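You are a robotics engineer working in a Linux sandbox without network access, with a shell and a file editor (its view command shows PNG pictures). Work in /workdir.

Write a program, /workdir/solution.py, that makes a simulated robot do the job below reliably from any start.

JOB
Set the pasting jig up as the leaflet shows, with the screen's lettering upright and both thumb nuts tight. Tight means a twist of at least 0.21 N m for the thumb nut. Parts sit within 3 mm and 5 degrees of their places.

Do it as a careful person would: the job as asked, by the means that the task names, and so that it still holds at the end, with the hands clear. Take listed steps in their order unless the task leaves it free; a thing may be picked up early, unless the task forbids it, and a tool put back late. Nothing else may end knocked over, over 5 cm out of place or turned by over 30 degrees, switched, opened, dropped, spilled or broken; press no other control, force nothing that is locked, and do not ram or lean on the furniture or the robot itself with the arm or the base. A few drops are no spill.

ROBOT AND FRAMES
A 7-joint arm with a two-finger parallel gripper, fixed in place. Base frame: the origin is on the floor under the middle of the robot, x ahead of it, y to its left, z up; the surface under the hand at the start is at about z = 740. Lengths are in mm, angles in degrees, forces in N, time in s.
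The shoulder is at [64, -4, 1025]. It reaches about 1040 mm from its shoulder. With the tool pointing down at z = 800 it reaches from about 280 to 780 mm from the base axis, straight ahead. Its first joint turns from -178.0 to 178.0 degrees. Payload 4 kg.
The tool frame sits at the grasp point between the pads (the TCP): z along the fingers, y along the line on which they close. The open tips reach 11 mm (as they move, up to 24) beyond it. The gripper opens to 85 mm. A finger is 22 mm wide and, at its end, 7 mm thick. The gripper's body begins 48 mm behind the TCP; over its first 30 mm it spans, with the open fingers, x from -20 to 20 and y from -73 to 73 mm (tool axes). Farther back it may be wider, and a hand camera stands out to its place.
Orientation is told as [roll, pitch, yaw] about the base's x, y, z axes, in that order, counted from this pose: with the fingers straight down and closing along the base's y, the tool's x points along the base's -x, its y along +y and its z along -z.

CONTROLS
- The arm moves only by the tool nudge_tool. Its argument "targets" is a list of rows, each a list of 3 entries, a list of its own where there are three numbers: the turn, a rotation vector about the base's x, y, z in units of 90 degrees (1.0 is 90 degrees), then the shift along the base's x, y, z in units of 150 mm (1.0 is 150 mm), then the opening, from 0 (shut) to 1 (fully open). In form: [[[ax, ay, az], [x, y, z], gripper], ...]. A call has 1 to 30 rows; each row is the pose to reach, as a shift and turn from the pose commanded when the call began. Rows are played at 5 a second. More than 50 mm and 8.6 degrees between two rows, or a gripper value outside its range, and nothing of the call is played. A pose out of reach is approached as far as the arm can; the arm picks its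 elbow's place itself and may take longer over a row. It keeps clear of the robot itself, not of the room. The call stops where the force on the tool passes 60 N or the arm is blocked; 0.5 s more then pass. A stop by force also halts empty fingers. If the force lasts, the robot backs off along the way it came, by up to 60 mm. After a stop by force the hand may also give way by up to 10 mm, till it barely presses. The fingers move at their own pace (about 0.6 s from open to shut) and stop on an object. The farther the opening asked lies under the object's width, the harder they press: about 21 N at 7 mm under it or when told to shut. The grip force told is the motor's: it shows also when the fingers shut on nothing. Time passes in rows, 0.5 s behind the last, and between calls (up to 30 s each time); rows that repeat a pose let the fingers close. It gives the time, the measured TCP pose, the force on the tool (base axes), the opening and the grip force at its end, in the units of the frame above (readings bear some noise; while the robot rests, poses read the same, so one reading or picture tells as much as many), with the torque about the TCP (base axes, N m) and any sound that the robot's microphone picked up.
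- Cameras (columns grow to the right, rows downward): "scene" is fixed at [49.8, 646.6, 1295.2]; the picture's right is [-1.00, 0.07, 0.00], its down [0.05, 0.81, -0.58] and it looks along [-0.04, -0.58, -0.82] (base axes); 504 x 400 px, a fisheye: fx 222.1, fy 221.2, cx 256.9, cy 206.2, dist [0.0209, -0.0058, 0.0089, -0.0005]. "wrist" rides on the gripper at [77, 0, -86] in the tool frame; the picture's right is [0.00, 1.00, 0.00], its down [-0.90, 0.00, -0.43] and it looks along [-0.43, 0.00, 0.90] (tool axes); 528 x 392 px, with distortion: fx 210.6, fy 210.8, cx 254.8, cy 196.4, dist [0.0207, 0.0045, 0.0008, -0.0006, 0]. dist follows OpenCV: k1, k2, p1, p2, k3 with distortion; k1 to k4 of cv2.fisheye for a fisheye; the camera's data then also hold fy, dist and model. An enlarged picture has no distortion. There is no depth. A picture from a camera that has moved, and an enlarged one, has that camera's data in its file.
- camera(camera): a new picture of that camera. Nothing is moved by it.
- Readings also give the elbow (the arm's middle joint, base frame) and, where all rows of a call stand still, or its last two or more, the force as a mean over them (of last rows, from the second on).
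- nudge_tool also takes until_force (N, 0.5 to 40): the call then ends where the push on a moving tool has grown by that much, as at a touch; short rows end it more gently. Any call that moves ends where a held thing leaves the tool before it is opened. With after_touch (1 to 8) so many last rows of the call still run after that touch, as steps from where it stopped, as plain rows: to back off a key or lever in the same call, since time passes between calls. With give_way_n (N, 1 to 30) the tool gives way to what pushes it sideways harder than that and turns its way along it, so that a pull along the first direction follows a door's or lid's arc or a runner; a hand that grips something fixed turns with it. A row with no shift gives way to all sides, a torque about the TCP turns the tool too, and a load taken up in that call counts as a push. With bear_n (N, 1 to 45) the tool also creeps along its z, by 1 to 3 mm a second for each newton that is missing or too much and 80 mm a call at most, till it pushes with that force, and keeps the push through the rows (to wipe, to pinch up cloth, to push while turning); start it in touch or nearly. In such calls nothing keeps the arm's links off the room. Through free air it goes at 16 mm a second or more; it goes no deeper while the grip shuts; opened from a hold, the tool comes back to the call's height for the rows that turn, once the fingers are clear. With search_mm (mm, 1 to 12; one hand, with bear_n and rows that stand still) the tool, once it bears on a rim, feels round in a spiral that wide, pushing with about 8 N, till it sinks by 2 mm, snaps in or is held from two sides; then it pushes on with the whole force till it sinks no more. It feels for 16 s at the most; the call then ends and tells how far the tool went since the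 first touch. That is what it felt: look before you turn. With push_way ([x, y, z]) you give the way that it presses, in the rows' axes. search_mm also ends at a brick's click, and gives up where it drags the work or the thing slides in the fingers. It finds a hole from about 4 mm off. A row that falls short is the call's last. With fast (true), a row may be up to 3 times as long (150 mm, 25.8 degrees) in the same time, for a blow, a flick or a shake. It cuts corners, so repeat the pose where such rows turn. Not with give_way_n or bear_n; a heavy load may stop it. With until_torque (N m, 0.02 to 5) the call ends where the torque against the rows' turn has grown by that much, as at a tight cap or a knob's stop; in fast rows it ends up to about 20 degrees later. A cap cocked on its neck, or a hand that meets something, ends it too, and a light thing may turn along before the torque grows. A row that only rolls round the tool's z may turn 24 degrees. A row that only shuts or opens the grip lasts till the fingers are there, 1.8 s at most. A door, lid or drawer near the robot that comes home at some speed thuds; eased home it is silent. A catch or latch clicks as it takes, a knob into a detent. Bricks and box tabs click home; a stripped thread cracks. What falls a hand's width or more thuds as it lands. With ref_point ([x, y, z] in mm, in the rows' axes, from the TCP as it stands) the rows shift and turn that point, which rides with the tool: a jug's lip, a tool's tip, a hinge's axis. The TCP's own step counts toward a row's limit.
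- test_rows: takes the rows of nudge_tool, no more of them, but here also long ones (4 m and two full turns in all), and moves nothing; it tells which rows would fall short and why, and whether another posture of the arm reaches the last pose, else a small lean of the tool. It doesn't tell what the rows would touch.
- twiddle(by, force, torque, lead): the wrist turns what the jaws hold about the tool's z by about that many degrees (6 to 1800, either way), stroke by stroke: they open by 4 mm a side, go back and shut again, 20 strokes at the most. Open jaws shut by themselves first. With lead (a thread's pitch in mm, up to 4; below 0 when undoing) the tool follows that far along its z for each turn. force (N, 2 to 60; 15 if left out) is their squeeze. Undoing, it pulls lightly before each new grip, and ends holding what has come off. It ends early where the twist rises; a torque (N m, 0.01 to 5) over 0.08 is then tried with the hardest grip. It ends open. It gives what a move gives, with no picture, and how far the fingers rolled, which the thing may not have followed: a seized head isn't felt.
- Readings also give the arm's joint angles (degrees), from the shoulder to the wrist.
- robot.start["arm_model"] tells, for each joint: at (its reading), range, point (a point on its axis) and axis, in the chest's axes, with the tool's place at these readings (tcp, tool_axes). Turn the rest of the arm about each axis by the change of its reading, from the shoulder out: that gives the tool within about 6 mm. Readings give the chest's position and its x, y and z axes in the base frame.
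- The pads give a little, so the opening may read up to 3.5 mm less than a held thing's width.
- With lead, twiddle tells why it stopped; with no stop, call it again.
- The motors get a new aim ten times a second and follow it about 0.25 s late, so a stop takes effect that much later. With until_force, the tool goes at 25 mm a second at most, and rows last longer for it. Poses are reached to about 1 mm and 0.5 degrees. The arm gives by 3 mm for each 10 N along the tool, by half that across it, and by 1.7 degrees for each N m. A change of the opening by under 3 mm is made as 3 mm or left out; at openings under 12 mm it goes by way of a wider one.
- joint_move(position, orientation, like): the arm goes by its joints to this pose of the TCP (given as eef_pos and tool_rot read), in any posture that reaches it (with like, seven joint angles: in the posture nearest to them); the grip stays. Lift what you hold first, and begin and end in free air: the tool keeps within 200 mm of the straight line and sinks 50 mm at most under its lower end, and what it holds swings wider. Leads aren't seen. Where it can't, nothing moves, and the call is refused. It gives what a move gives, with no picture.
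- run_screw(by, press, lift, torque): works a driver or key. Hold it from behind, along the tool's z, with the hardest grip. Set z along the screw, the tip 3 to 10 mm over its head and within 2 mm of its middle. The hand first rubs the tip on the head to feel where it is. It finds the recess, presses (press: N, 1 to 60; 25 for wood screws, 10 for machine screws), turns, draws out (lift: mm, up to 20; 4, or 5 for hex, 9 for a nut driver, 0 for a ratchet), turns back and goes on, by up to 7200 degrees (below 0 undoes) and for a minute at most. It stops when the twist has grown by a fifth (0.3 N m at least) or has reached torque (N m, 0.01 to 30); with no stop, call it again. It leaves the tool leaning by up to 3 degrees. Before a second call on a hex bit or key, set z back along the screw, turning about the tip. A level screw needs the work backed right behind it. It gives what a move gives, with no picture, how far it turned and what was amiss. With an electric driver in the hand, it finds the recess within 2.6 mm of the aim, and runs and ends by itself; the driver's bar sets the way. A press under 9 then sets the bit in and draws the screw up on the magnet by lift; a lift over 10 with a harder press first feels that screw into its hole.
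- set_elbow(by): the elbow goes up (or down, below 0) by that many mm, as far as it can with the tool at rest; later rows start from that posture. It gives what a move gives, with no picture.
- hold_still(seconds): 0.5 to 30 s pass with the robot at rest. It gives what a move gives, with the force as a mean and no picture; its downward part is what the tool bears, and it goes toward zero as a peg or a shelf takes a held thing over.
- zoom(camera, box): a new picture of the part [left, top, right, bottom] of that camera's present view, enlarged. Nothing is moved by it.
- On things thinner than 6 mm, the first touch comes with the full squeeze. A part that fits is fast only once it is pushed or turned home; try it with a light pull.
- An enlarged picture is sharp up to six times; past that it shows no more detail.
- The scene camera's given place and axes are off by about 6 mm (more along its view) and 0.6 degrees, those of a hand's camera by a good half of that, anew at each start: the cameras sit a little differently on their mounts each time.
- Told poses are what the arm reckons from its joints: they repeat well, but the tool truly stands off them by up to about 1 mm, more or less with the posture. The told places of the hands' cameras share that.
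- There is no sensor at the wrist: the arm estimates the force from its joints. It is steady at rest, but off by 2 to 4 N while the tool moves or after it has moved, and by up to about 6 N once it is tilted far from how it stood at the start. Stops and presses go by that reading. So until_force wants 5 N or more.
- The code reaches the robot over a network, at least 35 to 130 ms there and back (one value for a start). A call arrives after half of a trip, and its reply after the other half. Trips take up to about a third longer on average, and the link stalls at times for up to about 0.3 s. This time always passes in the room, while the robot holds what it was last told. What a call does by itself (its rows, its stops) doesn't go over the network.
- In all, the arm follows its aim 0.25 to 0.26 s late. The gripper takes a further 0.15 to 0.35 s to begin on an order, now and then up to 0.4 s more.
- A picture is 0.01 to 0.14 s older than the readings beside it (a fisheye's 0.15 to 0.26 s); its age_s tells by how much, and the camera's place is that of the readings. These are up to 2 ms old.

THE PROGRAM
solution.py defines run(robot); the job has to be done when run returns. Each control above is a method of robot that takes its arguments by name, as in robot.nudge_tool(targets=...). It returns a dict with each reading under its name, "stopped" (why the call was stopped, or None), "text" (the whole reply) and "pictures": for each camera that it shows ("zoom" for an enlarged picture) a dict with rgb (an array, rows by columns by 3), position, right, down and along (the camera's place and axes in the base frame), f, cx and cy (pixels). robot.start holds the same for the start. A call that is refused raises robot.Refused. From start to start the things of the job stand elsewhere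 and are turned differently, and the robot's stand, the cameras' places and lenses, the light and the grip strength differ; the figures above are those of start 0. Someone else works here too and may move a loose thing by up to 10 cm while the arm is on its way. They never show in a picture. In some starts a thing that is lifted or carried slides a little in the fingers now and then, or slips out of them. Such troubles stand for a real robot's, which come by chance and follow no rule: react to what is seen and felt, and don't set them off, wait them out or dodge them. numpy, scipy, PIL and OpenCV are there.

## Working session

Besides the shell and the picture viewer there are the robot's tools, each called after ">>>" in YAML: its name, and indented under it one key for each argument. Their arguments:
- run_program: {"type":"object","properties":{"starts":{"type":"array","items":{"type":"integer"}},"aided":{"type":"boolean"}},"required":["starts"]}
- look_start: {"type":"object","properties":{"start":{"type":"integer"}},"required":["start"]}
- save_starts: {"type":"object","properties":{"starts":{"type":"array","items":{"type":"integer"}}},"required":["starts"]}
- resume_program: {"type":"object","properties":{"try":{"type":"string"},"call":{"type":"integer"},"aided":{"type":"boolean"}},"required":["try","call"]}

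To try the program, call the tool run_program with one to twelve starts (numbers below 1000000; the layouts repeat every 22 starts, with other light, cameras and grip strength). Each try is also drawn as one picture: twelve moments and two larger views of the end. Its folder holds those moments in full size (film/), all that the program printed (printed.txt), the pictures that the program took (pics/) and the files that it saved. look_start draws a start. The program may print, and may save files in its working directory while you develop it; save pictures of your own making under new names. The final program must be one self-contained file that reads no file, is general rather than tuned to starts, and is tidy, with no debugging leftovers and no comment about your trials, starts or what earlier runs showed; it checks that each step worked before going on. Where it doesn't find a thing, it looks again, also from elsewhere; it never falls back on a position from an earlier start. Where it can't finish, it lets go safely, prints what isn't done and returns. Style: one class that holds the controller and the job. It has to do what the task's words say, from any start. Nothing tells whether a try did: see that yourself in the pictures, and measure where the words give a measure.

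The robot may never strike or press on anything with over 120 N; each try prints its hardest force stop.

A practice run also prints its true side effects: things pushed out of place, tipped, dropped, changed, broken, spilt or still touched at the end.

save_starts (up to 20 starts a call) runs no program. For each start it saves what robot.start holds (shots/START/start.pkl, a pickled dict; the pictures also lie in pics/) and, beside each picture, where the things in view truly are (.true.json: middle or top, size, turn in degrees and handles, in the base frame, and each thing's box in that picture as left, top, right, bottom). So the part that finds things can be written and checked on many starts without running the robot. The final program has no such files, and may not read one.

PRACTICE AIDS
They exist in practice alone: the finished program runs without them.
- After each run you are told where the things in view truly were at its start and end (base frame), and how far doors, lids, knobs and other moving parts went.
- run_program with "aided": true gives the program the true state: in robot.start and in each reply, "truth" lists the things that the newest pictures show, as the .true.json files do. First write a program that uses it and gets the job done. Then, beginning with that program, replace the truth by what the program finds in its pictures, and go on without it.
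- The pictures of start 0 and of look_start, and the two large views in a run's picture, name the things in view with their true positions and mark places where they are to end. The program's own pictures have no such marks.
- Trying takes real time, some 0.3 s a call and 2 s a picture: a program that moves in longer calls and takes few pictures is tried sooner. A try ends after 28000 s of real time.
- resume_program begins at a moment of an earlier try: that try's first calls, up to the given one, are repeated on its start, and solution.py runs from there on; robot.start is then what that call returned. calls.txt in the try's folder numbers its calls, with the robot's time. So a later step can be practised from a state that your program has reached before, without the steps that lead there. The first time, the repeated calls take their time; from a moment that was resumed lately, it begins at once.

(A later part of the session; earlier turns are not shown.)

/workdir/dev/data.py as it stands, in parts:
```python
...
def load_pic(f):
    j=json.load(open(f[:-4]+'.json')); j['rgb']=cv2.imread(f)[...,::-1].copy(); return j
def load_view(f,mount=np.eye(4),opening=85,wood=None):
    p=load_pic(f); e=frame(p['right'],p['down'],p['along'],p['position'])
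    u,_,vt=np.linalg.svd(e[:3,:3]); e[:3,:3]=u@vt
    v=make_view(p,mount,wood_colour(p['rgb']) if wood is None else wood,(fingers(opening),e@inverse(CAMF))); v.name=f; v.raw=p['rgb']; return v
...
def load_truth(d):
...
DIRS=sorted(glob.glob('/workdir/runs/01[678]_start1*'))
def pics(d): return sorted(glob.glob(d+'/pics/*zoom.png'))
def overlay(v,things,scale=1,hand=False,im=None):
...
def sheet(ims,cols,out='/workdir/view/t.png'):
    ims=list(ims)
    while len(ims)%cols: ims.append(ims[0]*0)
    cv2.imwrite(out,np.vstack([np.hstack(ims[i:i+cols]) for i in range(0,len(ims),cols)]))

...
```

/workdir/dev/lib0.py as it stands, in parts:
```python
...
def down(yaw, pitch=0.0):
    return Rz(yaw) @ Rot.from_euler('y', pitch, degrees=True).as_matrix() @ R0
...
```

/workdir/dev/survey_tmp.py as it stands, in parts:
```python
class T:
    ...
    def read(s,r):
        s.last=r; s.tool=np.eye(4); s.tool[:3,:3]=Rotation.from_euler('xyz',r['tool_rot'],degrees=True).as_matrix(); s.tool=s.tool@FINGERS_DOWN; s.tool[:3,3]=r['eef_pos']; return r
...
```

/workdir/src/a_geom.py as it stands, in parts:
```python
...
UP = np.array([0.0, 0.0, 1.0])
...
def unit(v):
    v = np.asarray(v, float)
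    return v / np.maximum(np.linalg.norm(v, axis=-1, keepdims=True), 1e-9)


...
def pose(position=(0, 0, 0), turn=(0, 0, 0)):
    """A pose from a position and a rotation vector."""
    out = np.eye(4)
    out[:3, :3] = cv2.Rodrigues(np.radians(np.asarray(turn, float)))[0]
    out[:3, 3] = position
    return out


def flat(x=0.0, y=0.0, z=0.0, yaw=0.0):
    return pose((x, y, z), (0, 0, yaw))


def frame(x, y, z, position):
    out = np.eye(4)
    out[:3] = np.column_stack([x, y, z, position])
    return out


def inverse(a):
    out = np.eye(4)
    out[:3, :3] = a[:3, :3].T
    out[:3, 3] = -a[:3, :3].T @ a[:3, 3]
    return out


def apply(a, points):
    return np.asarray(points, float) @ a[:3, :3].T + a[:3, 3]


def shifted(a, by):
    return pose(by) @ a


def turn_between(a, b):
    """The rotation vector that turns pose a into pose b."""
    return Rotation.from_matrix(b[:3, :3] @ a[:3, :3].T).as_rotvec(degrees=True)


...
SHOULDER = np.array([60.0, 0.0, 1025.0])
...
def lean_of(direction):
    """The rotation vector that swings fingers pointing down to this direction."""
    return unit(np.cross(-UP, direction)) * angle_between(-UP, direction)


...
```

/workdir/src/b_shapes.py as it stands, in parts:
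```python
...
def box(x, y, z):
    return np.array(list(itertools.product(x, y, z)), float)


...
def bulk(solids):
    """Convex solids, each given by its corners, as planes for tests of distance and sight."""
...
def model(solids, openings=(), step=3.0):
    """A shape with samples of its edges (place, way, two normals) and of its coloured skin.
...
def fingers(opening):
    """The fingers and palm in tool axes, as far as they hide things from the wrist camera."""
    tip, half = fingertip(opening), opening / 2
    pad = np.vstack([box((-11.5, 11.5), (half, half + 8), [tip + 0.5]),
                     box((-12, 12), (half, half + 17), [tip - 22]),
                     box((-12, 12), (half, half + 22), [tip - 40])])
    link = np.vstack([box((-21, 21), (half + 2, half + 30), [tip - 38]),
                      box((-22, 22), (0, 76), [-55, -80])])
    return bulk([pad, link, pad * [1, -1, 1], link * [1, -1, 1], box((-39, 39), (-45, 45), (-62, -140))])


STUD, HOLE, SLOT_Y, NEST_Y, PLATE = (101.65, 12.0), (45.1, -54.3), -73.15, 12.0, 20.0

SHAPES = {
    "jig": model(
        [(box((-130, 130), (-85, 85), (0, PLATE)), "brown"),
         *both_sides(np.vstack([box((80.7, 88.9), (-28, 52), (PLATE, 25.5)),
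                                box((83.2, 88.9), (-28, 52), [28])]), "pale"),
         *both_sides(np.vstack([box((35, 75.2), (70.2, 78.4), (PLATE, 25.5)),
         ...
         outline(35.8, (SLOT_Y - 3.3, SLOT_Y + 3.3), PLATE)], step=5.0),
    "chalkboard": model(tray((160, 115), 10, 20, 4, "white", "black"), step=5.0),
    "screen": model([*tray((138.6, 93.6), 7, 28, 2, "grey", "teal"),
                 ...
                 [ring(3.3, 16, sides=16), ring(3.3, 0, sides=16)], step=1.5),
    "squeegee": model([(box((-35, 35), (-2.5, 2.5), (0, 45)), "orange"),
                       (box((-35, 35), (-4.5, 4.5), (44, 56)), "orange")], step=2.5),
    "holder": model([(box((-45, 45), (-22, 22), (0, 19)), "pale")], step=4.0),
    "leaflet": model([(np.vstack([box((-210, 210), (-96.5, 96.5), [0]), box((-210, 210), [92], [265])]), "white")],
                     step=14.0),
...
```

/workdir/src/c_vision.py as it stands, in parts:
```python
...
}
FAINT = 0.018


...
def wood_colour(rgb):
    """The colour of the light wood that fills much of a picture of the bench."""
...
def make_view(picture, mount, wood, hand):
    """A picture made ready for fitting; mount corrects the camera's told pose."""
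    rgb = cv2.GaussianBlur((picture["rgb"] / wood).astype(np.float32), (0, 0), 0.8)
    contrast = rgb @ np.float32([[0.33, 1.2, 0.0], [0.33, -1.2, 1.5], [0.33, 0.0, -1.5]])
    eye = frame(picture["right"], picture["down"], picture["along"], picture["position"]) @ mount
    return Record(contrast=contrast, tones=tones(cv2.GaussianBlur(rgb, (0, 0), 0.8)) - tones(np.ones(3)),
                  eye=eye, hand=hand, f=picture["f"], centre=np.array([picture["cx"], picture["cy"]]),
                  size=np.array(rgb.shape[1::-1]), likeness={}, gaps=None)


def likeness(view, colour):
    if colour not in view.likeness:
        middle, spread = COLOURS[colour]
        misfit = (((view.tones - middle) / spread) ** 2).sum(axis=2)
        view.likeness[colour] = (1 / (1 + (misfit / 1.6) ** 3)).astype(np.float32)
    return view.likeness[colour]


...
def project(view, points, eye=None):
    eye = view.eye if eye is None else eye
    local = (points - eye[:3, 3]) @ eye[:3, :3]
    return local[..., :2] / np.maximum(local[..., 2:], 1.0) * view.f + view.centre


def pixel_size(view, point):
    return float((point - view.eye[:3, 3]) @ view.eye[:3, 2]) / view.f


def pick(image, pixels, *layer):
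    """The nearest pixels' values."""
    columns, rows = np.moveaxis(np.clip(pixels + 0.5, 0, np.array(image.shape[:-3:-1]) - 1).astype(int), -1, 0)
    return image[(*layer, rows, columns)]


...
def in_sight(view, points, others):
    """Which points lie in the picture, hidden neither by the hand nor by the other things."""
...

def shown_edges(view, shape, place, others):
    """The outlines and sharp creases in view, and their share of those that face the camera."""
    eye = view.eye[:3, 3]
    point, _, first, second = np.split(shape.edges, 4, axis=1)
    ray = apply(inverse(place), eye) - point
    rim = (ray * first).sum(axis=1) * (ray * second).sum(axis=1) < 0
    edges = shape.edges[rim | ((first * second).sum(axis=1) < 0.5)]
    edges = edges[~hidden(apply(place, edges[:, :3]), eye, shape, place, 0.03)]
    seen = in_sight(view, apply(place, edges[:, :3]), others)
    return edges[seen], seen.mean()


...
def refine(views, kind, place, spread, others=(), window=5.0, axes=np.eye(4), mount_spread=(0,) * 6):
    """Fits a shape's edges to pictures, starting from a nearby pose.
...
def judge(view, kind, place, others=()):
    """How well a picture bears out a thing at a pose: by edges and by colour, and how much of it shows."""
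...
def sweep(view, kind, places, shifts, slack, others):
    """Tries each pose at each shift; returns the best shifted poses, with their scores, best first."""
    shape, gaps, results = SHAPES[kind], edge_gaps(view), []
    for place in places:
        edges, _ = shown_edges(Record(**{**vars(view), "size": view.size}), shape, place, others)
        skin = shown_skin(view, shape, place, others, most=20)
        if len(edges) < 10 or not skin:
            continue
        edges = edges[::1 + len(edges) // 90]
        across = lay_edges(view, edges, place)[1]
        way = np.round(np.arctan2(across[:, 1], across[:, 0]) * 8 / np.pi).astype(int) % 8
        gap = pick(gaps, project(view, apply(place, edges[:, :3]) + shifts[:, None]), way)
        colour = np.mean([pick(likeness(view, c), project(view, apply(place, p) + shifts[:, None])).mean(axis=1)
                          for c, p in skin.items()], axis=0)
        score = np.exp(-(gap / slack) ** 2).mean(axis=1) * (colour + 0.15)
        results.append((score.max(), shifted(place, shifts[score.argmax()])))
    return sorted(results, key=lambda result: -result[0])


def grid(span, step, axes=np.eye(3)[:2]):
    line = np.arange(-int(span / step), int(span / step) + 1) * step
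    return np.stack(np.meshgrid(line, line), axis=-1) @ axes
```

```bash
cd /workdir && cat > dev/t4.py <<'EOF'
exec(open('/workdir/dev/data.py').read())
cal=pickle.load(open('dev/cal.pkl','rb'))
from scipy.optimize import least_squares
# leaflet: scan the top edge
best=[]
for ty in (20,30,40,50,60,70,80):
  for fy in (-96.5,):
    SHAPES['leaflet']=model([(np.vstack([box((-210, 210), (fy, 96.5), [0]), box((-210, 210), [ty], [265])]), "white")],step=14.)
    r=[]
    for d in DIRS:
        tr=load_truth(d); L=[T for k,T in tr if k=='leaflet']
        if not L: continue
        M,wood=cal[d]; vs=[load_view(g,M,wood=wood) for g in pics(d)[8:]]
        P,_=refine(vs,'leaflet',L[0],(5,5,0,0,0,1),window=10); r.append([judge(vs[-1],'leaflet',P).edges,*(inverse(L[0])@P)[:2,3]])
    print(ty,np.mean(r,0))
d=DIRS[7]; M,wood=cal[d]; f=pics(d); tr=load_truth(d)
sheet([overlay(load_view(f[i],M,wood=wood),tr,hand=True,scale=2) for i in (0,8,10,11)],2)
EOF
time python dev/t4.py
```

```text
20 [0.68 0.09 1.55]
30 [0.68 0.08 1.63]
40 [0.76 0.1  1.61]
50 [ 0.82 -0.02  1.36]
60 [ 0.71 -0.58  0.9 ]
70 [ 0.67 -0.46  1.41]
80 [ 0.67 -0.08  1.49]
real	0m10.707s
user	0m10.805s
sys	0m0.384s
```

View /workdir/view/t.png

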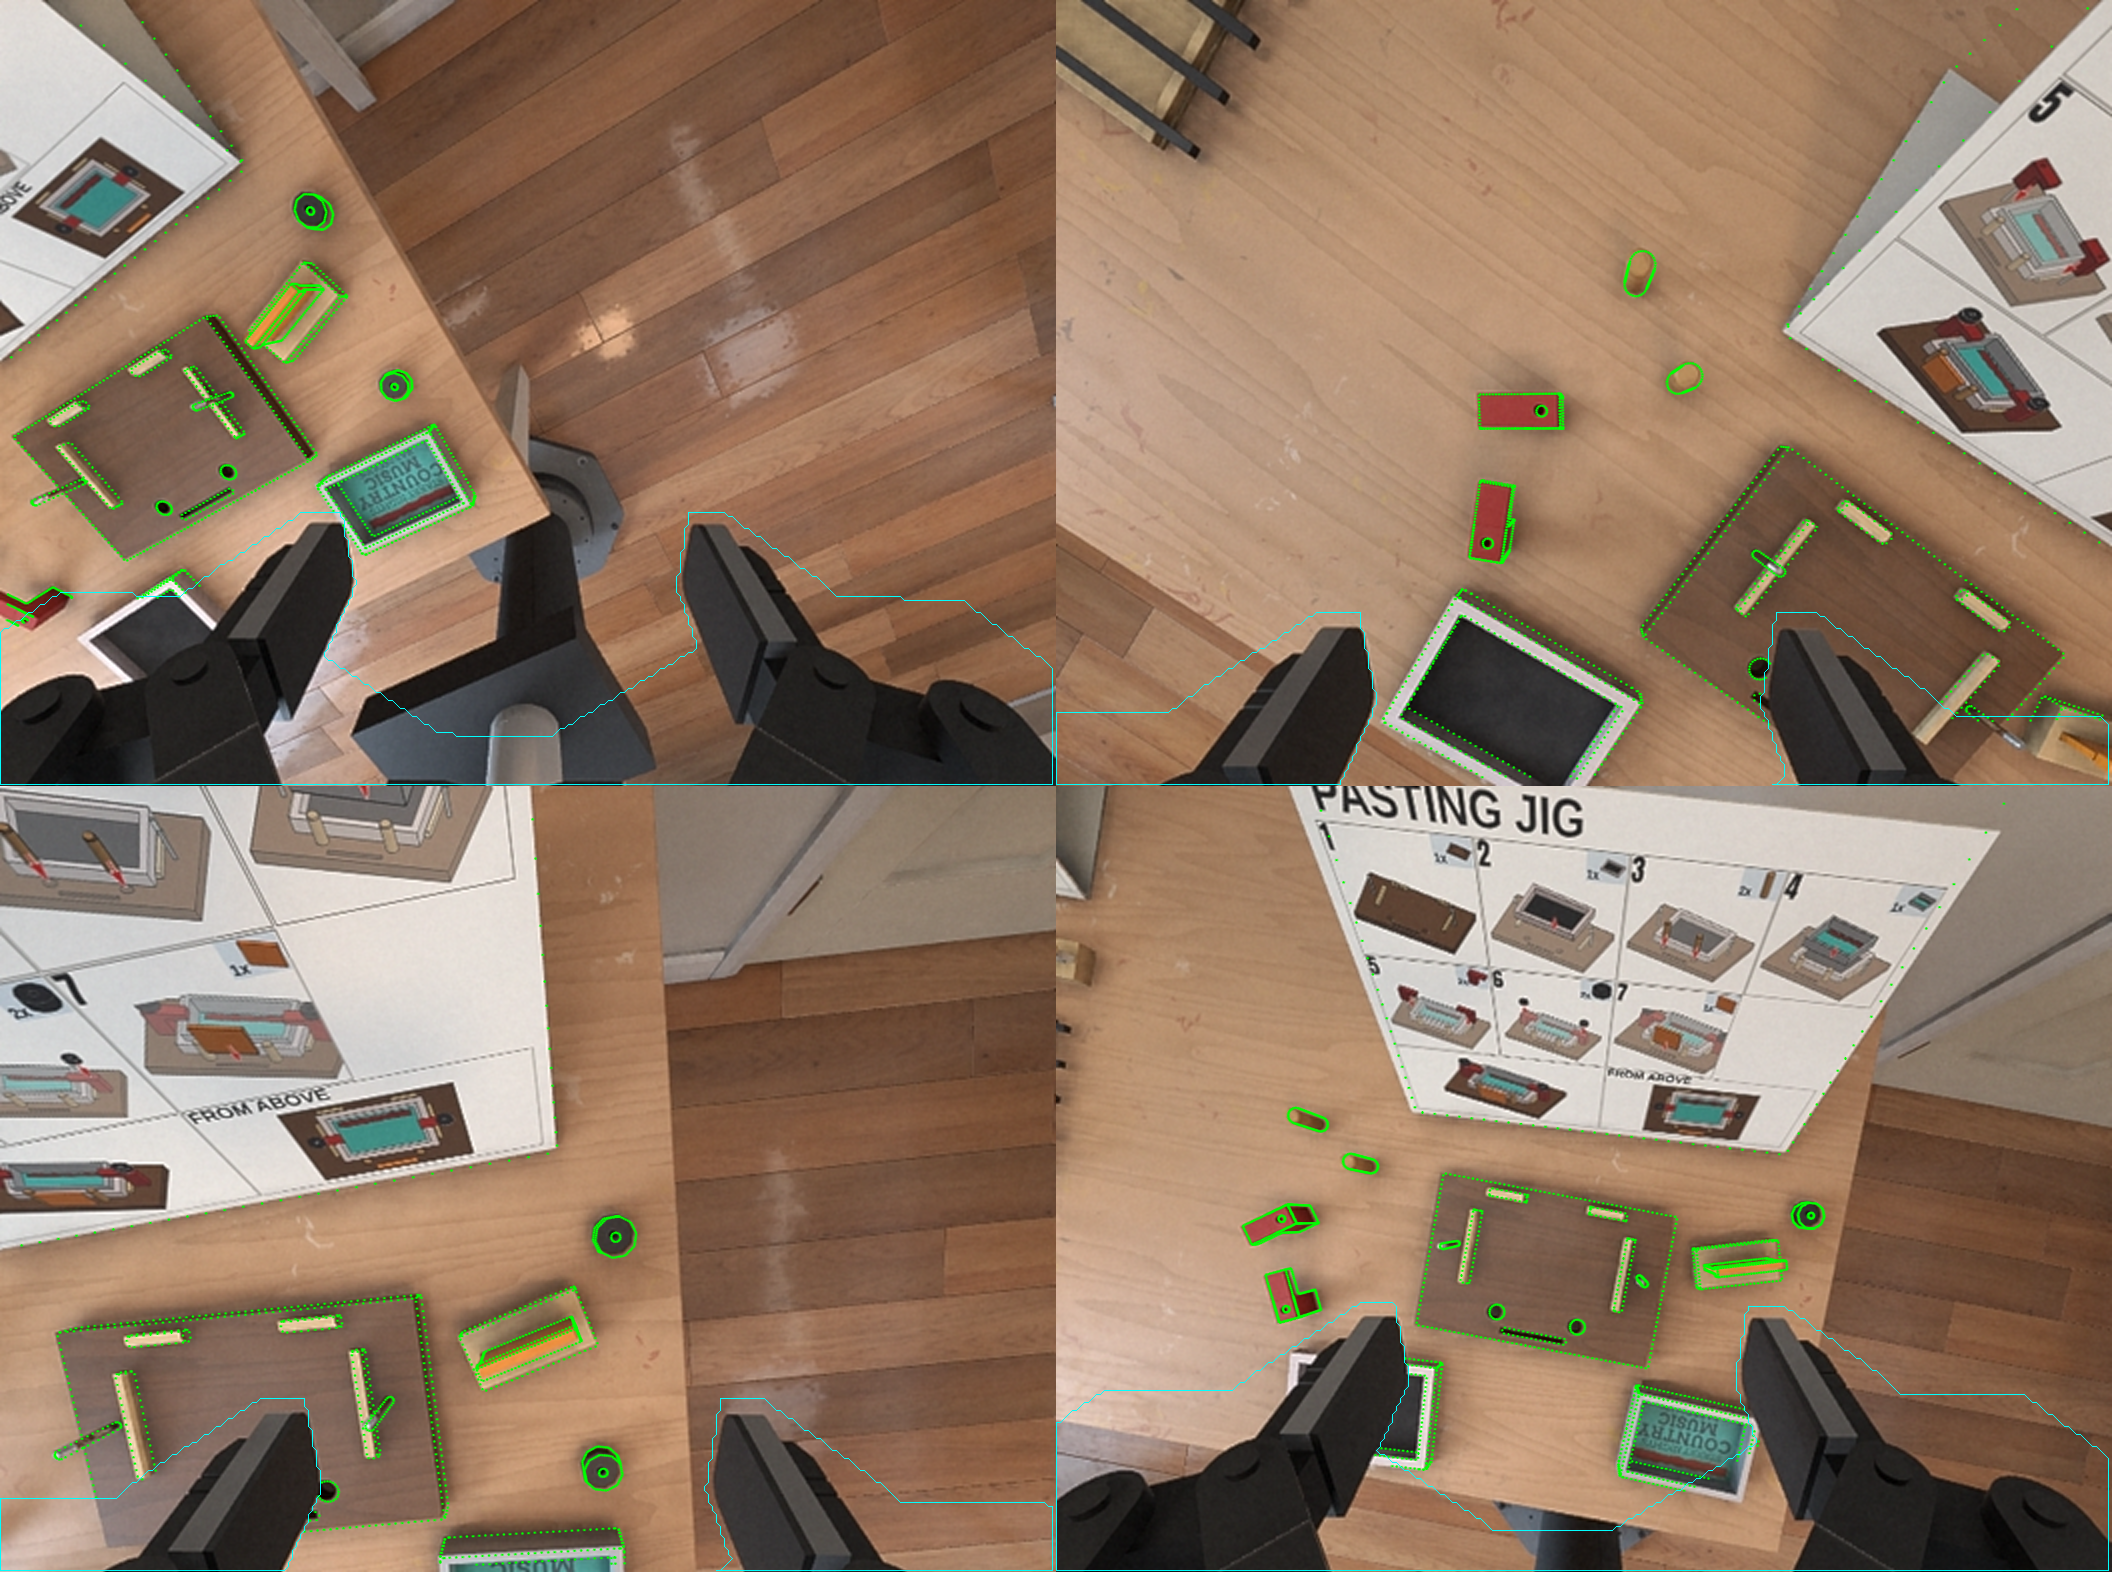

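```bash
cd /workdir && python - <<'EOF'
s=open('/workdir/src/b_shapes.py').read()
a=s.index("    pad = np.vstack"); b=s.index("STUD, HOLE")
s=s[:a]+'''    pad = np.vstack([box((-11.5, 11.5), (half, half + 7.5), [tip]), box((-12, 12), (half, half + 15), [tip - 40])])
    link = np.vstack([box((-15, 15), (half + 6, half + 24), [tip - 36]),
                      box((-21, 21), (0.6 * half, half + 36), (-58, -80))])
    return bulk([pad, link, pad * [1, -1, 1], link * [1, -1, 1], box((-30, 30), (-45, 45), (-70, -140))])


def resting(kind, down):
    """The pose of a thing that lies over the origin with this direction of its own pointing down."""
    lean = lean_of(unit(down)) if down[2] < 1 else (180, 0, 0)
    place = pose(turn=np.negative(lean)) @ pose(-SHAPES[kind].centre)
    return shifted(place, -UP * apply(place, SHAPES[kind].corners)[:, 2].min())


'''+s[b:]
s=s.replace('''box((-210, 210), (-96.5, 96.5), [0]), box((-210, 210), [92], [265])''','''box((-210, 210), (-95, 98), [0]), box((-210, 210), [52], [265])''')
s+='''
# For each kind: the colour that gives it away, the turn after which it looks the same when
# upright, and the other sides on which it can come to lie.
LOOKS = {
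    "jig": ("brown", 360, []),
    "leaflet": ("white", 360, []),
    "chalkboard": ("black", 180, []),
    "screen": ("teal", 360, []),
    "holder": ("pale", 180, []),
    "peg": ("tan", 1, [(1, 0, 0)]),
    "clamp": ("red", 360, [(0, 1, 0), (0, -1, 0), (-1, 0, 0), (32, 0, -28.7), (0, 0, 1)]),
    "nut": ("black", 36, [(0, 1, 0)]),
    "squeegee": ("orange", 180, [(0, 44, -2)]),
}
'''
open('/workdir/src/b_shapes.py','w').write(s)
s=open('/workdir/src/c_vision.py').read()
s=s.replace('shown_edges(Record(**{**vars(view), "size": view.size}), shape','shown_edges(view, shape')
s=s[:s.index("def grid(")]+'''def grid(span, step, axes=np.eye(3)[:2]):
    line = np.arange(-int(span / step), int(span / step) + 1) * step
    return np.stack(np.meshgrid(line, line), axis=-1).reshape(-1, 2) @ axes


def blobs(view, kind, centre, span, others):
    """Places round the centre where the kind's colour gathers in a patch of about its size."""
    shape = SHAPES[kind]
    step = shape.radius / 8
    points = centre + UP * shape.centre[2] * (shape.radius < 60) + grid(span, step)
    side = round(np.sqrt(len(points)))
    like = pick(likeness(view, LOOKS[kind][0]), project(view, points))
    shown = like > 0.1
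    shown[shown] = in_sight(view, points[shown], others)
    like = (like * shown).reshape(side, side)
    peak = cv2.GaussianBlur(like, (0, 0), 3) - cv2.GaussianBlur(like, (0, 0), 8) * (kind != "leaflet")
    found = np.flatnonzero((peak == cv2.dilate(peak, np.ones((11, 11)))) & (peak > 0.06))
    return points[found[np.argsort(-peak.ravel()[found])], :2]


def detect(view, kind, centre, span, others, fallen=False):
    """Things of a kind that stand at the centre's height and within the span of it, best first."""
    shape, (_, period, sides) = SHAPES[kind], LOOKS[kind]
    step = shape.radius / 14
    rests = [(resting(kind, -UP), period)] + [(resting(kind, side), 360) for side in sides if fallen]
    found = []
    for x, y in blobs(view, kind, centre, span, others)[:6]:
        places = [flat(x, y, centre[2], yaw) @ rest for rest, turn in rests for yaw in range(0, turn, 9)]
        slack = max(2.0, 1.3 * step / pixel_size(view, places[0][:3, 3]))
        trials = [judge(view, kind, refine([view], kind, place, (step, step, 1, 0, 0, 6), others, 1.5 * slack)[0], others)
                  for _, place in sweep(view, kind, places, grid(9 * step, step), slack, others)[:4]]
        found.extend(sorted(trials, key=lambda trial: -trial.merit)[:1])
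    return sorted(found, key=lambda thing: -thing.merit)
'''
open('/workdir/src/c_vision.py','w').write(s)
EOF
cat > dev/t5.py <<'EOF'
exec(open('/workdir/dev/data.py').read())
cal=pickle.load(open('dev/cal.pkl','rb'))
import collections
kinds=sys.argv[1].split(','); idx=eval(sys.argv[2]); fallen=len(sys.argv)>3
R=collections.defaultdict(list); bad=[]
for d in DIRS:
    tr=load_truth(d); M,wood=cal[d]; f=pics(d); J=[T for k,T in tr if k=='jig'][0]; bestq=collections.defaultdict(float)
    for i in idx:
        v=load_view(f[i],M,wood=wood) if i>1 else load_view(f[i])
        for kind in kinds:
            order=['jig','leaflet','chalkboard','screen','holder']
            oth=[Record(kind=k,pose=T) for k,T in tr if k in (order[:order.index(kind)] if kind in order else order)]
            t0=time.time(); c=J[:3,3]+UP*(5 if kind=='squeegee' else 0)
            ds=detect(v,kind,c,480,oth,fallen); R[kind,'t'].append(time.time()-t0)
            for q in ds:
                hit=[j for j,(k,T) in enumerate(tr) if k==kind and np.linalg.norm(apply(q.pose,SHAPES[k].centre)-apply(T,SHAPES[k].centre))<(12 if kind in('jig','leaflet') else 6) and q.pose[2,2]>.9 and (kind=='peg' or abs((turn_between(T,q.pose)[2]+LOOKS[kind][1]/2)%LOOKS[kind][1]-LOOKS[kind][1]/2)<(19 if kind=='nut' else 6))]
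                R[kind,bool(hit)].append((q.merit,q.edges,q.colour,q.share))
                if hit: bestq[hit[0]]=max(bestq[hit[0]],q.merit*(q.share>.45))
                elif q.share>.45: bad.append((q.merit,d[-3:],i,kind,q.edges,q.colour,q.share,v,q.pose))
    for j,(k,T) in enumerate(tr):
        if k in kinds: R[k,'best'].append((round(bestq[j],2),d[-3:]))
for k in kinds:
    print(k,'time',np.mean(R[k,'t']).round(2),'worst best',sorted(R[k,'best'])[:6])
    for h in (True,False):
        if R[k,h]: print('  ',h,len(R[k,h]),*np.percentile(R[k,h],[2,50,98],axis=0).T)
bad.sort(key=lambda b:-b[0]); ims=[]
for b in bad[:12]:
    print([round(float(x),2) if not isinstance(x,str) else x for x in b[:7]]); ims.append(overlay(b[7],[(b[3],b[8])]))
if ims: sheet(ims,4)
EOF
time python dev/t5.py jig 0,1 & time python dev/t5.py leaflet 11, ; wait
```

```text
leaflet time 0.28 worst best [(0.0, '100'), (0.0, '101'), (0.0, '102'), (0.0, '103'), (0.0, '104'), (0.0, '105')]
   True 1 [0.85 0.85 0.85] [0.94 0.94 0.94] [0.77 0.77 0.77] [0.99 0.99 0.99]
   False 49 [0.17 0.45 0.84] [0.21 0.6  0.83] [0.05 0.31 0.93] [0.13 0.52 0.84]
[0.9, '111', 11.0, 'leaflet', 0.91, 0.88, 0.48]
[0.84, '115', 11.0, 'leaflet', 0.83, 0.85, 0.53]
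[0.83, '110', 11.0, 'leaflet', 0.75, 0.91, 0.62]
[0.8, '120', 11.0, 'leaflet', 0.78, 0.82, 0.46]
[0.8, '116', 11.0, 'leaflet', 0.74, 0.87, 0.69]
[0.79, '113', 11.0, 'leaflet', 0.8, 0.78, 0.56]
[0.79, '118', 11.0, 'leaflet', 0.71, 0.88, 0.67]
[0.77, '119', 11.0, 'leaflet', 0.76, 0.77, 0.5]
[0.77, '121', 11.0, 'leaflet', 0.75, 0.79, 0.6]
[0.76, '102', 11.0, 'leaflet', 0.74, 0.77, 0.62]
[0.75, '104', 11.0, 'leaflet', 0.62, 0.89, 0.66]
[0.74, '105', 11.0, 'leaflet', 0.59, 0.93, 0.68]
jig time 0.74 worst best [(0.0, '108'), (np.float64(0.69), '118'), (np.float64(0.75), '107'), (np.float64(0.77), '109'), (np.float64(0.83), '112'), (np.float64(0.83), '114')]
   True 41 [0.52 0.86 0.92] [0.82 0.94 0.99] [0.31 0.78 0.87] [0.35 1.   1.  ]
   False 114 [0.27 0.42 0.65] [0.31 0.46 0.74] [0.22 0.4  0.65] [0.2 0.8 1. ]
[0.65, '108', 1.0, 'jig', 0.72, 0.59, 1.0]
[0.64, '108', 0.0, 'jig', 0.73, 0.55, 0.48]
[0.58, '113', 1.0, 'jig', 0.65, 0.53, 0.52]
[0.58, '108', 1.0, 'jig', 0.74, 0.45, 0.84]
[0.56, '108', 0.0, 'jig', 0.72, 0.44, 1.0]
[0.56, '113', 0.0, 'jig', 0.55, 0.56, 0.67]
[0.55, '111', 1.0, 'jig', 0.5, 0.6, 1.0]
[0.54, '107', 0.0, 'jig', 0.54, 0.54, 1.0]
[0.54, '108', 0.0, 'jig', 0.69, 0.42, 0.86]
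[0.54, '107', 0.0, 'jig', 0.54, 0.53, 1.0]
[0.53, '108', 0.0, 'jig', 0.72, 0.39, 0.8]
[0.52, '111', 1.0, 'jig', 0.45, 0.6, 0.7]
real	0m7.163s
user	0m6.742s
sys	0m0.354s

real	0m33.943s
user	0m33.262s
sys	0m0.637s
```

```bash
cd /workdir && python - <<'EOF'
s=open('/workdir/src/b_shapes.py').read()
s=s[:s.index("\n# For each kind: the colour")]+'''
# For each kind: the colour that gives it away and the height at which that shows, the turn after
# which it looks the same when upright, and the other sides on which it can come to lie.
LOOKS = {
    "jig": ("brown", 20, 360, []),
    "leaflet": ("white", 130, 360, []),
    "chalkboard": ("black", 4, 180, []),
    "screen": ("teal", 2, 360, []),
    "holder": ("pale", 15, 180, []),
    "peg": ("tan", 20, 1, [(1, 0, 0)]),
    "clamp": ("red", 25, 360, [(0, 1, 0), (0, -1, 0), (-1, 0, 0), (32, 0, -28.7), (0, 0, 1)]),
    "nut": ("black", 10, 36, [(0, 1, 0)]),
    "squeegee": ("orange", 28, 180, [(0, 44, -2)]),
}
'''
open('/workdir/src/b_shapes.py','w').write(s)
s=open('/workdir/src/c_vision.py').read()
s=s.replace("FAINT = 0.018\n","")
s=s.replace('''    eye = frame(picture["right"]''','''    grain = np.percentile(np.linalg.norm(np.diff(contrast, axis=0), axis=2), 35)
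    eye = frame(picture["right"]''').replace("size=np.array(rgb.shape[1::-1]), likeness","size=np.array(rgb.shape[1::-1]), faint=float(np.hypot(0.012, 1.5 * grain)), likeness")
s=s.replace("FAINT","view.faint")
s=s.replace("points = centre + UP * shape.centre[2] * (shape.radius < 60) + grid(span, step)","points = centre + UP * height + grid(span, step)").replace('''    shape = SHAPES[kind]
    step = shape.radius / 8''','''    colour, height, _, _ = LOOKS[kind]
    step = SHAPES[kind].radius / 8''').replace("likeness(view, LOOKS[kind][0])","likeness(view, colour)").replace("(_, period, sides)","(_, _, period, sides)")
s=s.replace("key=lambda trial: -trial.merit)[:1]","key=lambda trial: -trial.merit * trial.share ** 0.3)[:1]")
open('/workdir/src/c_vision.py','w').write(s)
EOF
sed -i 's/LOOKS\[kind\]\[1\]/LOOKS[kind][2]/g' dev/t5.py
cat > dev/t6.py <<'EOF'
exec(open('/workdir/dev/data.py').read())
cal=pickle.load(open('dev/cal.pkl','rb'))
for d in DIRS: print(d[-3:],[round(load_view(g,wood=cal[d][1]).faint,3) for g in pics(d)[::2]],wood_colour(load_pic(pics(d)[0])['rgb']),cal[d][1])
EOF
python dev/t6.py; export OMP_NUM_THREADS=1; (python dev/t5.py jig 0,1 >/tmp/a.txt & sleep 25; python dev/t5.py leaflet 11, ; wait; cat /tmp/a.txt)
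```

```text
100 [0.018, 0.016, 0.016, 0.016, 0.017, 0.016] [228. 179. 143.] [215. 164. 129.]
101 [0.014, 0.014, 0.013, 0.015, 0.014, 0.015] [154.5 111.   81. ] [188. 139. 103.]
102 [0.018, 0.017, 0.016, 0.017, 0.017, 0.016] [185. 144. 118.] [175. 134. 105.]
103 [0.015, 0.014, 0.014, 0.014, 0.014, 0.014] [230. 185. 147.] [229. 174. 133.]
104 [0.018, 0.018, 0.017, 0.018, 0.019, 0.018] [173. 131. 100.] [188. 145. 112.]
105 [0.021, 0.019, 0.019, 0.02, 0.02, 0.019] [184. 140. 108.] [187.  137.5 101. ]
106 [0.02, 0.017, 0.017, 0.018, 0.018, 0.017] [157. 123.  95.] [156. 119.  89.]
107 [0.017, 0.017, 0.015, 0.017, 0.016, 0.017] [161.5 122.   96. ] [180. 144. 113.]
108 [0.04, 0.039, 0.039, 0.039, 0.04, 0.039] [81. 61. 47.] [76. 55. 40.]
109 [0.016, 0.016, 0.015, 0.017, 0.016, 0.016] [146. 105.  83.] [207. 163. 132.]
110 [0.019, 0.018, 0.017, 0.018, 0.019, 0.018] [171. 133.  95.] [185. 140.  96.]
111 [0.017, 0.016, 0.015, 0.016, 0.016, 0.016] [165. 128.  99.] [170. 129.  99.]
112 [0.016, 0.015, 0.014, 0.015, 0.015, 0.015] [208. 160. 130.] [207. 165. 137.]
113 [0.023, 0.02, 0.019, 0.021, 0.021, 0.02] [213. 174. 132.] [169. 130.  93.]
114 [0.016, 0.016, 0.015, 0.016, 0.016, 0.016] [166. 122.  89.] [167. 125.  93.]
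115 [0.018, 0.017, 0.017, 0.018, 0.018, 0.017] [197. 139.  96.] [207. 147. 101.]
116 [0.016, 0.016, 0.015, 0.016, 0.016, 0.016] [192. 142. 103.] [181. 135.  97.]
117 [0.024, 0.023, 0.022, 0.023, 0.024, 0.022] [200. 157. 127.] [163. 122.  93.]
118 [0.018, 0.02, 0.018, 0.02, 0.019, 0.019] [140. 101.  79.] [183. 140. 106.]
119 [0.015, 0.014, 0.014, 0.014, 0.014, 0.014] [210. 160. 122.] [205. 155. 116.]
120 [0.015, 0.015, 0.014, 0.015, 0.015, 0.015] [228. 176. 140.] [213. 160. 123.]
121 [0.015, 0.015, 0.014, 0.015, 0.015, 0.015] [183. 145. 120.] [192. 147. 117.]
leaflet time 0.18 worst best [(0.0, '100'), (0.0, '102'), (0.0, '103'), (0.0, '104'), (0.0, '105'), (0.0, '106')]
   True 6 [0.84 0.85 0.86] [0.99 1.   1.  ] [0.7  0.72 0.75] [0.71 0.76 0.98]
   False 20 [0.28 0.7  0.8 ] [0.43 0.57 0.8 ] [0.18 0.84 0.9 ] [0.35 0.66 0.97]
[0.81, '115', 11.0, 'leaflet', 0.81, 0.81, 0.53]
[0.79, '114', 11.0, 'leaflet', 0.78, 0.79, 0.55]
[0.78, '105', 11.0, 'leaflet', 0.72, 0.83, 0.54]
[0.78, '107', 11.0, 'leaflet', 0.69, 0.87, 0.53]
[0.77, '103', 11.0, 'leaflet', 0.7, 0.84, 0.56]
[0.72, '100', 11.0, 'leaflet', 0.68, 0.77, 0.55]
[0.71, '119', 11.0, 'leaflet', 0.59, 0.86, 0.69]
[0.71, '116', 11.0, 'leaflet', 0.66, 0.78, 0.65]
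[0.7, '102', 11.0, 'leaflet', 0.54, 0.92, 0.77]
[0.7, '106', 11.0, 'leaflet', 0.58, 0.85, 0.92]
[0.7, '104', 11.0, 'leaflet', 0.56, 0.87, 0.77]
[0.69, '108', 11.0, 'leaflet', 0.56, 0.85, 0.69]
jig time 0.74 worst best [(np.float64(0.69), '118'), (np.float64(0.75), '107'), (np.float64(0.75), '108'), (np.float64(0.77), '109'), (np.float64(0.83), '112'), (np.float64(0.83), '114')]
   True 42 [0.57 0.85 0.91] [0.88 0.95 0.98] [0.34 0.78 0.88] [0.35 1.   1.  ]
   False 113 [0.28 0.41 0.55] [0.3  0.43 0.59] [0.2 0.4 0.6] [0.29 0.84 1.  ]
[0.56, '113', 1.0, 'jig', 0.59, 0.52, 0.61]
[0.54, '111', 0.0, 'jig', 0.53, 0.54, 0.48]
[0.53, '111', 1.0, 'jig', 0.51, 0.56, 1.0]
[0.53, '101', 0.0, 'jig', 0.48, 0.58, 0.65]
[0.52, '107', 0.0, 'jig', 0.45, 0.6, 1.0]
[0.51, '111', 1.0, 'jig', 0.45, 0.57, 0.85]
[0.51, '104', 1.0, 'jig', 0.57, 0.45, 0.68]
[0.5, '104', 0.0, 'jig', 0.53, 0.48, 0.98]
[0.5, '116', 1.0, 'jig', 0.49, 0.51, 0.93]
[0.5, '113', 0.0, 'jig', 0.55, 0.45, 0.77]
[0.49, '116', 0.0, 'jig', 0.43, 0.57, 1.0]
[0.49, '108', 1.0, 'jig', 0.41, 0.59, 0.55]
```

```bash
cd /workdir && python - <<'EOF'
s=open('/workdir/src/b_shapes.py').read()
s=s.replace('''    "leaflet": ("white", 130, 360, []),\n''','')
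open('/workdir/src/b_shapes.py','w').write(s)
s=open('/workdir/src/c_vision.py').read()
s=s.replace(''' * (kind != "leaflet")''','')
s=s[:s.index("def detect(")]+'''def best_fit(view, kind, places, span, others):
    """The best fit to be had from these poses, shifted by up to the span on the level."""
    step = SHAPES[kind].radius / 16
    slack = max(2.0, 1.3 * step / pixel_size(view, places[0][:3, 3]))
    fits = [refine([view], kind, place, (step, step, 1, 0, 0, 6), others, 1.5 * slack)[0]
            for _, place in sweep(view, kind, places, grid(span, step), slack, others)[:4]]
    return max((judge(view, kind, place, others) for place in fits or places[:1]),
               key=lambda thing: thing.edges * thing.merit * thing.share ** 0.3)


def detect(view, kind, centre, span, others, fallen=False):
    """What may be things of a kind that stand at the centre's height and within the span of it."""
    _, _, period, sides = LOOKS[kind]
    rests = [(resting(kind, -UP), period)] + [(resting(kind, side), 360) for side in sides if fallen]
    return [best_fit(view, kind, [flat(x, y, centre[2], yaw) @ rest for rest, turn in rests for yaw in range(0, turn, 9)],
                     0.55 * SHAPES[kind].radius, others)
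            for x, y in blobs(view, kind, centre, span, others)[:6]]
'''
open('/workdir/src/c_vision.py','w').write(s)
s=open('/workdir/dev/t5.py').read()
s=s.replace("ds=detect(v,kind,c,480,oth,fallen);","F=J if J[:3,1]@(J[:3,3]-SHOULDER)>0 else J@flat(yaw=180); ds=detect(v,kind,c,480,oth,fallen) if kind!='leaflet' else [best_fit(v,kind,[F@flat(0,250,0,y) for y in range(-28,29,7)],220,oth)];").replace("LOOKS[kind][2]","LOOKS.get(kind,(0,0,360))[2]").replace("round(bestq[j],2)","round(float(bestq[j]),2)").replace("sheet(ims,4)","sheet(ims,4,'view/t_%s.png'%kinds[0])").replace("bad[:12]","bad[:8]")
open('/workdir/dev/t5.py','w').write(s)
EOF
export OMP_NUM_THREADS=1; (python dev/t5.py leaflet,chalkboard,screen,holder 11,9 >/tmp/a.txt &  python dev/t5.py peg,nut,clamp,squeegee 'range(5,11)' ; wait; cat /tmp/a.txt)
```

```text
peg time 0.12 worst best [(0.0, '108'), (0.65, '120'), (0.69, '104'), (0.7, '102'), (0.71, '108'), (0.72, '104')]
   True 139 [0.58 0.73 0.91] [0.92 1.   1.  ] [0.34 0.55 0.82] [0.4 1.  1. ]
   False 630 [0.22 0.44 0.7 ] [0.18 0.49 0.82] [0.13 0.45 0.86] [0.31 0.82 1.  ]
nut time 0.21 worst best [(0.28, '119'), (0.6, '112'), (0.62, '119'), (0.64, '100'), (0.64, '110'), (0.65, '108')]
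   True 131 [0.38 0.64 0.77] [0.73 0.89 1.  ] [0.16 0.45 0.64] [0.44 1.   1.  ]
   False 525 [0.25 0.57 0.83] [0.23 0.51 0.82] [0.1  0.78 0.98] [0.25 0.57 1.  ]
clamp time 0.21 worst best [(0.68, '120'), (0.75, '107'), (0.75, '108'), (0.75, '112'), (0.75, '114'), (0.75, '115')]
   True 150 [0.6  0.79 0.91] [0.86 0.96 1.  ] [0.39 0.65 0.88] [0.31 1.   1.  ]
   False 58 [0.29 0.41 0.78] [0.59 0.76 0.98] [0.11 0.22 0.63] [0.29 0.86 0.94]
squeegee time 0.17 worst best [(0.77, '103'), (0.77, '120'), (0.81, '117'), (0.82, '115'), (0.82, '116'), (0.83, '104')]
   True 47 [0.69 0.83 0.9 ] [0.71 0.8  0.97] [0.64 0.81 0.96] [0.29 0.75 0.86]
   False 231 [0.2  0.29 0.47] [0.33 0.56 0.86] [0.08 0.15 0.41] [0.27 0.92 1.  ]
[0.86, '121', 7.0, 'nut', 0.79, 0.93, 0.47]
[0.86, '101', 6.0, 'nut', 0.78, 0.95, 0.88]
[0.84, '101', 10.0, 'peg', 0.88, 0.79, 0.78]
[0.83, '114', 5.0, 'peg', 1.0, 0.69, 1.0]
[0.83, '118', 5.0, 'nut', 0.74, 0.94, 0.47]
[0.83, '102', 6.0, 'nut', 0.87, 0.79, 0.72]
[0.82, '119', 6.0, 'nut', 0.75, 0.9, 0.77]
[0.82, '115', 6.0, 'nut', 0.7, 0.95, 1.0]
leaflet time 0.11 worst best [(0.76, '118'), (0.78, '112'), (0.79, '101'), (0.81, '109'), (0.83, '100'), (0.83, '104')]
   True 27 [0.7  0.84 0.88] [0.77 1.   1.  ] [0.6  0.71 0.79] [0.42 0.79 0.95]
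   False 17 [0.67 0.78 0.94] [0.57 0.83 0.98] [0.61 0.84 0.9 ] [0.26 0.32 0.42]
chalkboard time 0.13 worst best [(0.0, '102'), (0.0, '104'), (0.0, '105'), (0.0, '111'), (0.73, '101'), (0.75, '121')]
   True 27 [0.74 0.81 0.88] [0.66 0.92 1.  ] [0.64 0.77 0.87] [0.4  0.81 1.  ]
   False 31 [0.27 0.79 0.87] [0.32 0.73 0.95] [0.17 0.75 0.87] [0.09 0.43 1.  ]
screen time 0.19 worst best [(0.0, '110'), (0.0, '115'), (0.6, '112'), (0.66, '109'), (0.68, '113'), (0.68, '114')]
   True 34 [0.64 0.77 0.87] [0.82 0.97 1.  ] [0.47 0.6  0.77] [0.41 0.76 1.  ]
   False 8 [0.58 0.66 0.8 ] [0.6  0.69 0.88] [0.54 0.61 0.85] [0.23 0.4  0.68]
holder time 0.41 worst best [(0.0, '100'), (0.0, '101'), (0.0, '102'), (0.0, '103'), (0.0, '104'), (0.0, '105')]
   False 264 [0.51 0.66 0.8 ] [0.37 0.6  0.82] [0.47 0.76 0.96] [0.43 0.89 1.  ]
[0.92, '111', 9.0, 'holder', 0.93, 0.91, 0.46]
[0.88, '105', 11.0, 'chalkboard', 0.89, 0.87, 1.0]
[0.86, '104', 11.0, 'chalkboard', 0.87, 0.85, 1.0]
[0.86, '102', 11.0, 'chalkboard', 0.86, 0.86, 1.0]
[0.82, '106', 11.0, 'holder', 0.75, 0.9, 1.0]
[0.82, '113', 9.0, 'holder', 0.76, 0.88, 0.81]
[0.8, '111', 11.0, 'holder', 0.72, 0.89, 1.0]
[0.8, '104', 11.0, 'holder', 0.75, 0.86, 0.68]
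```

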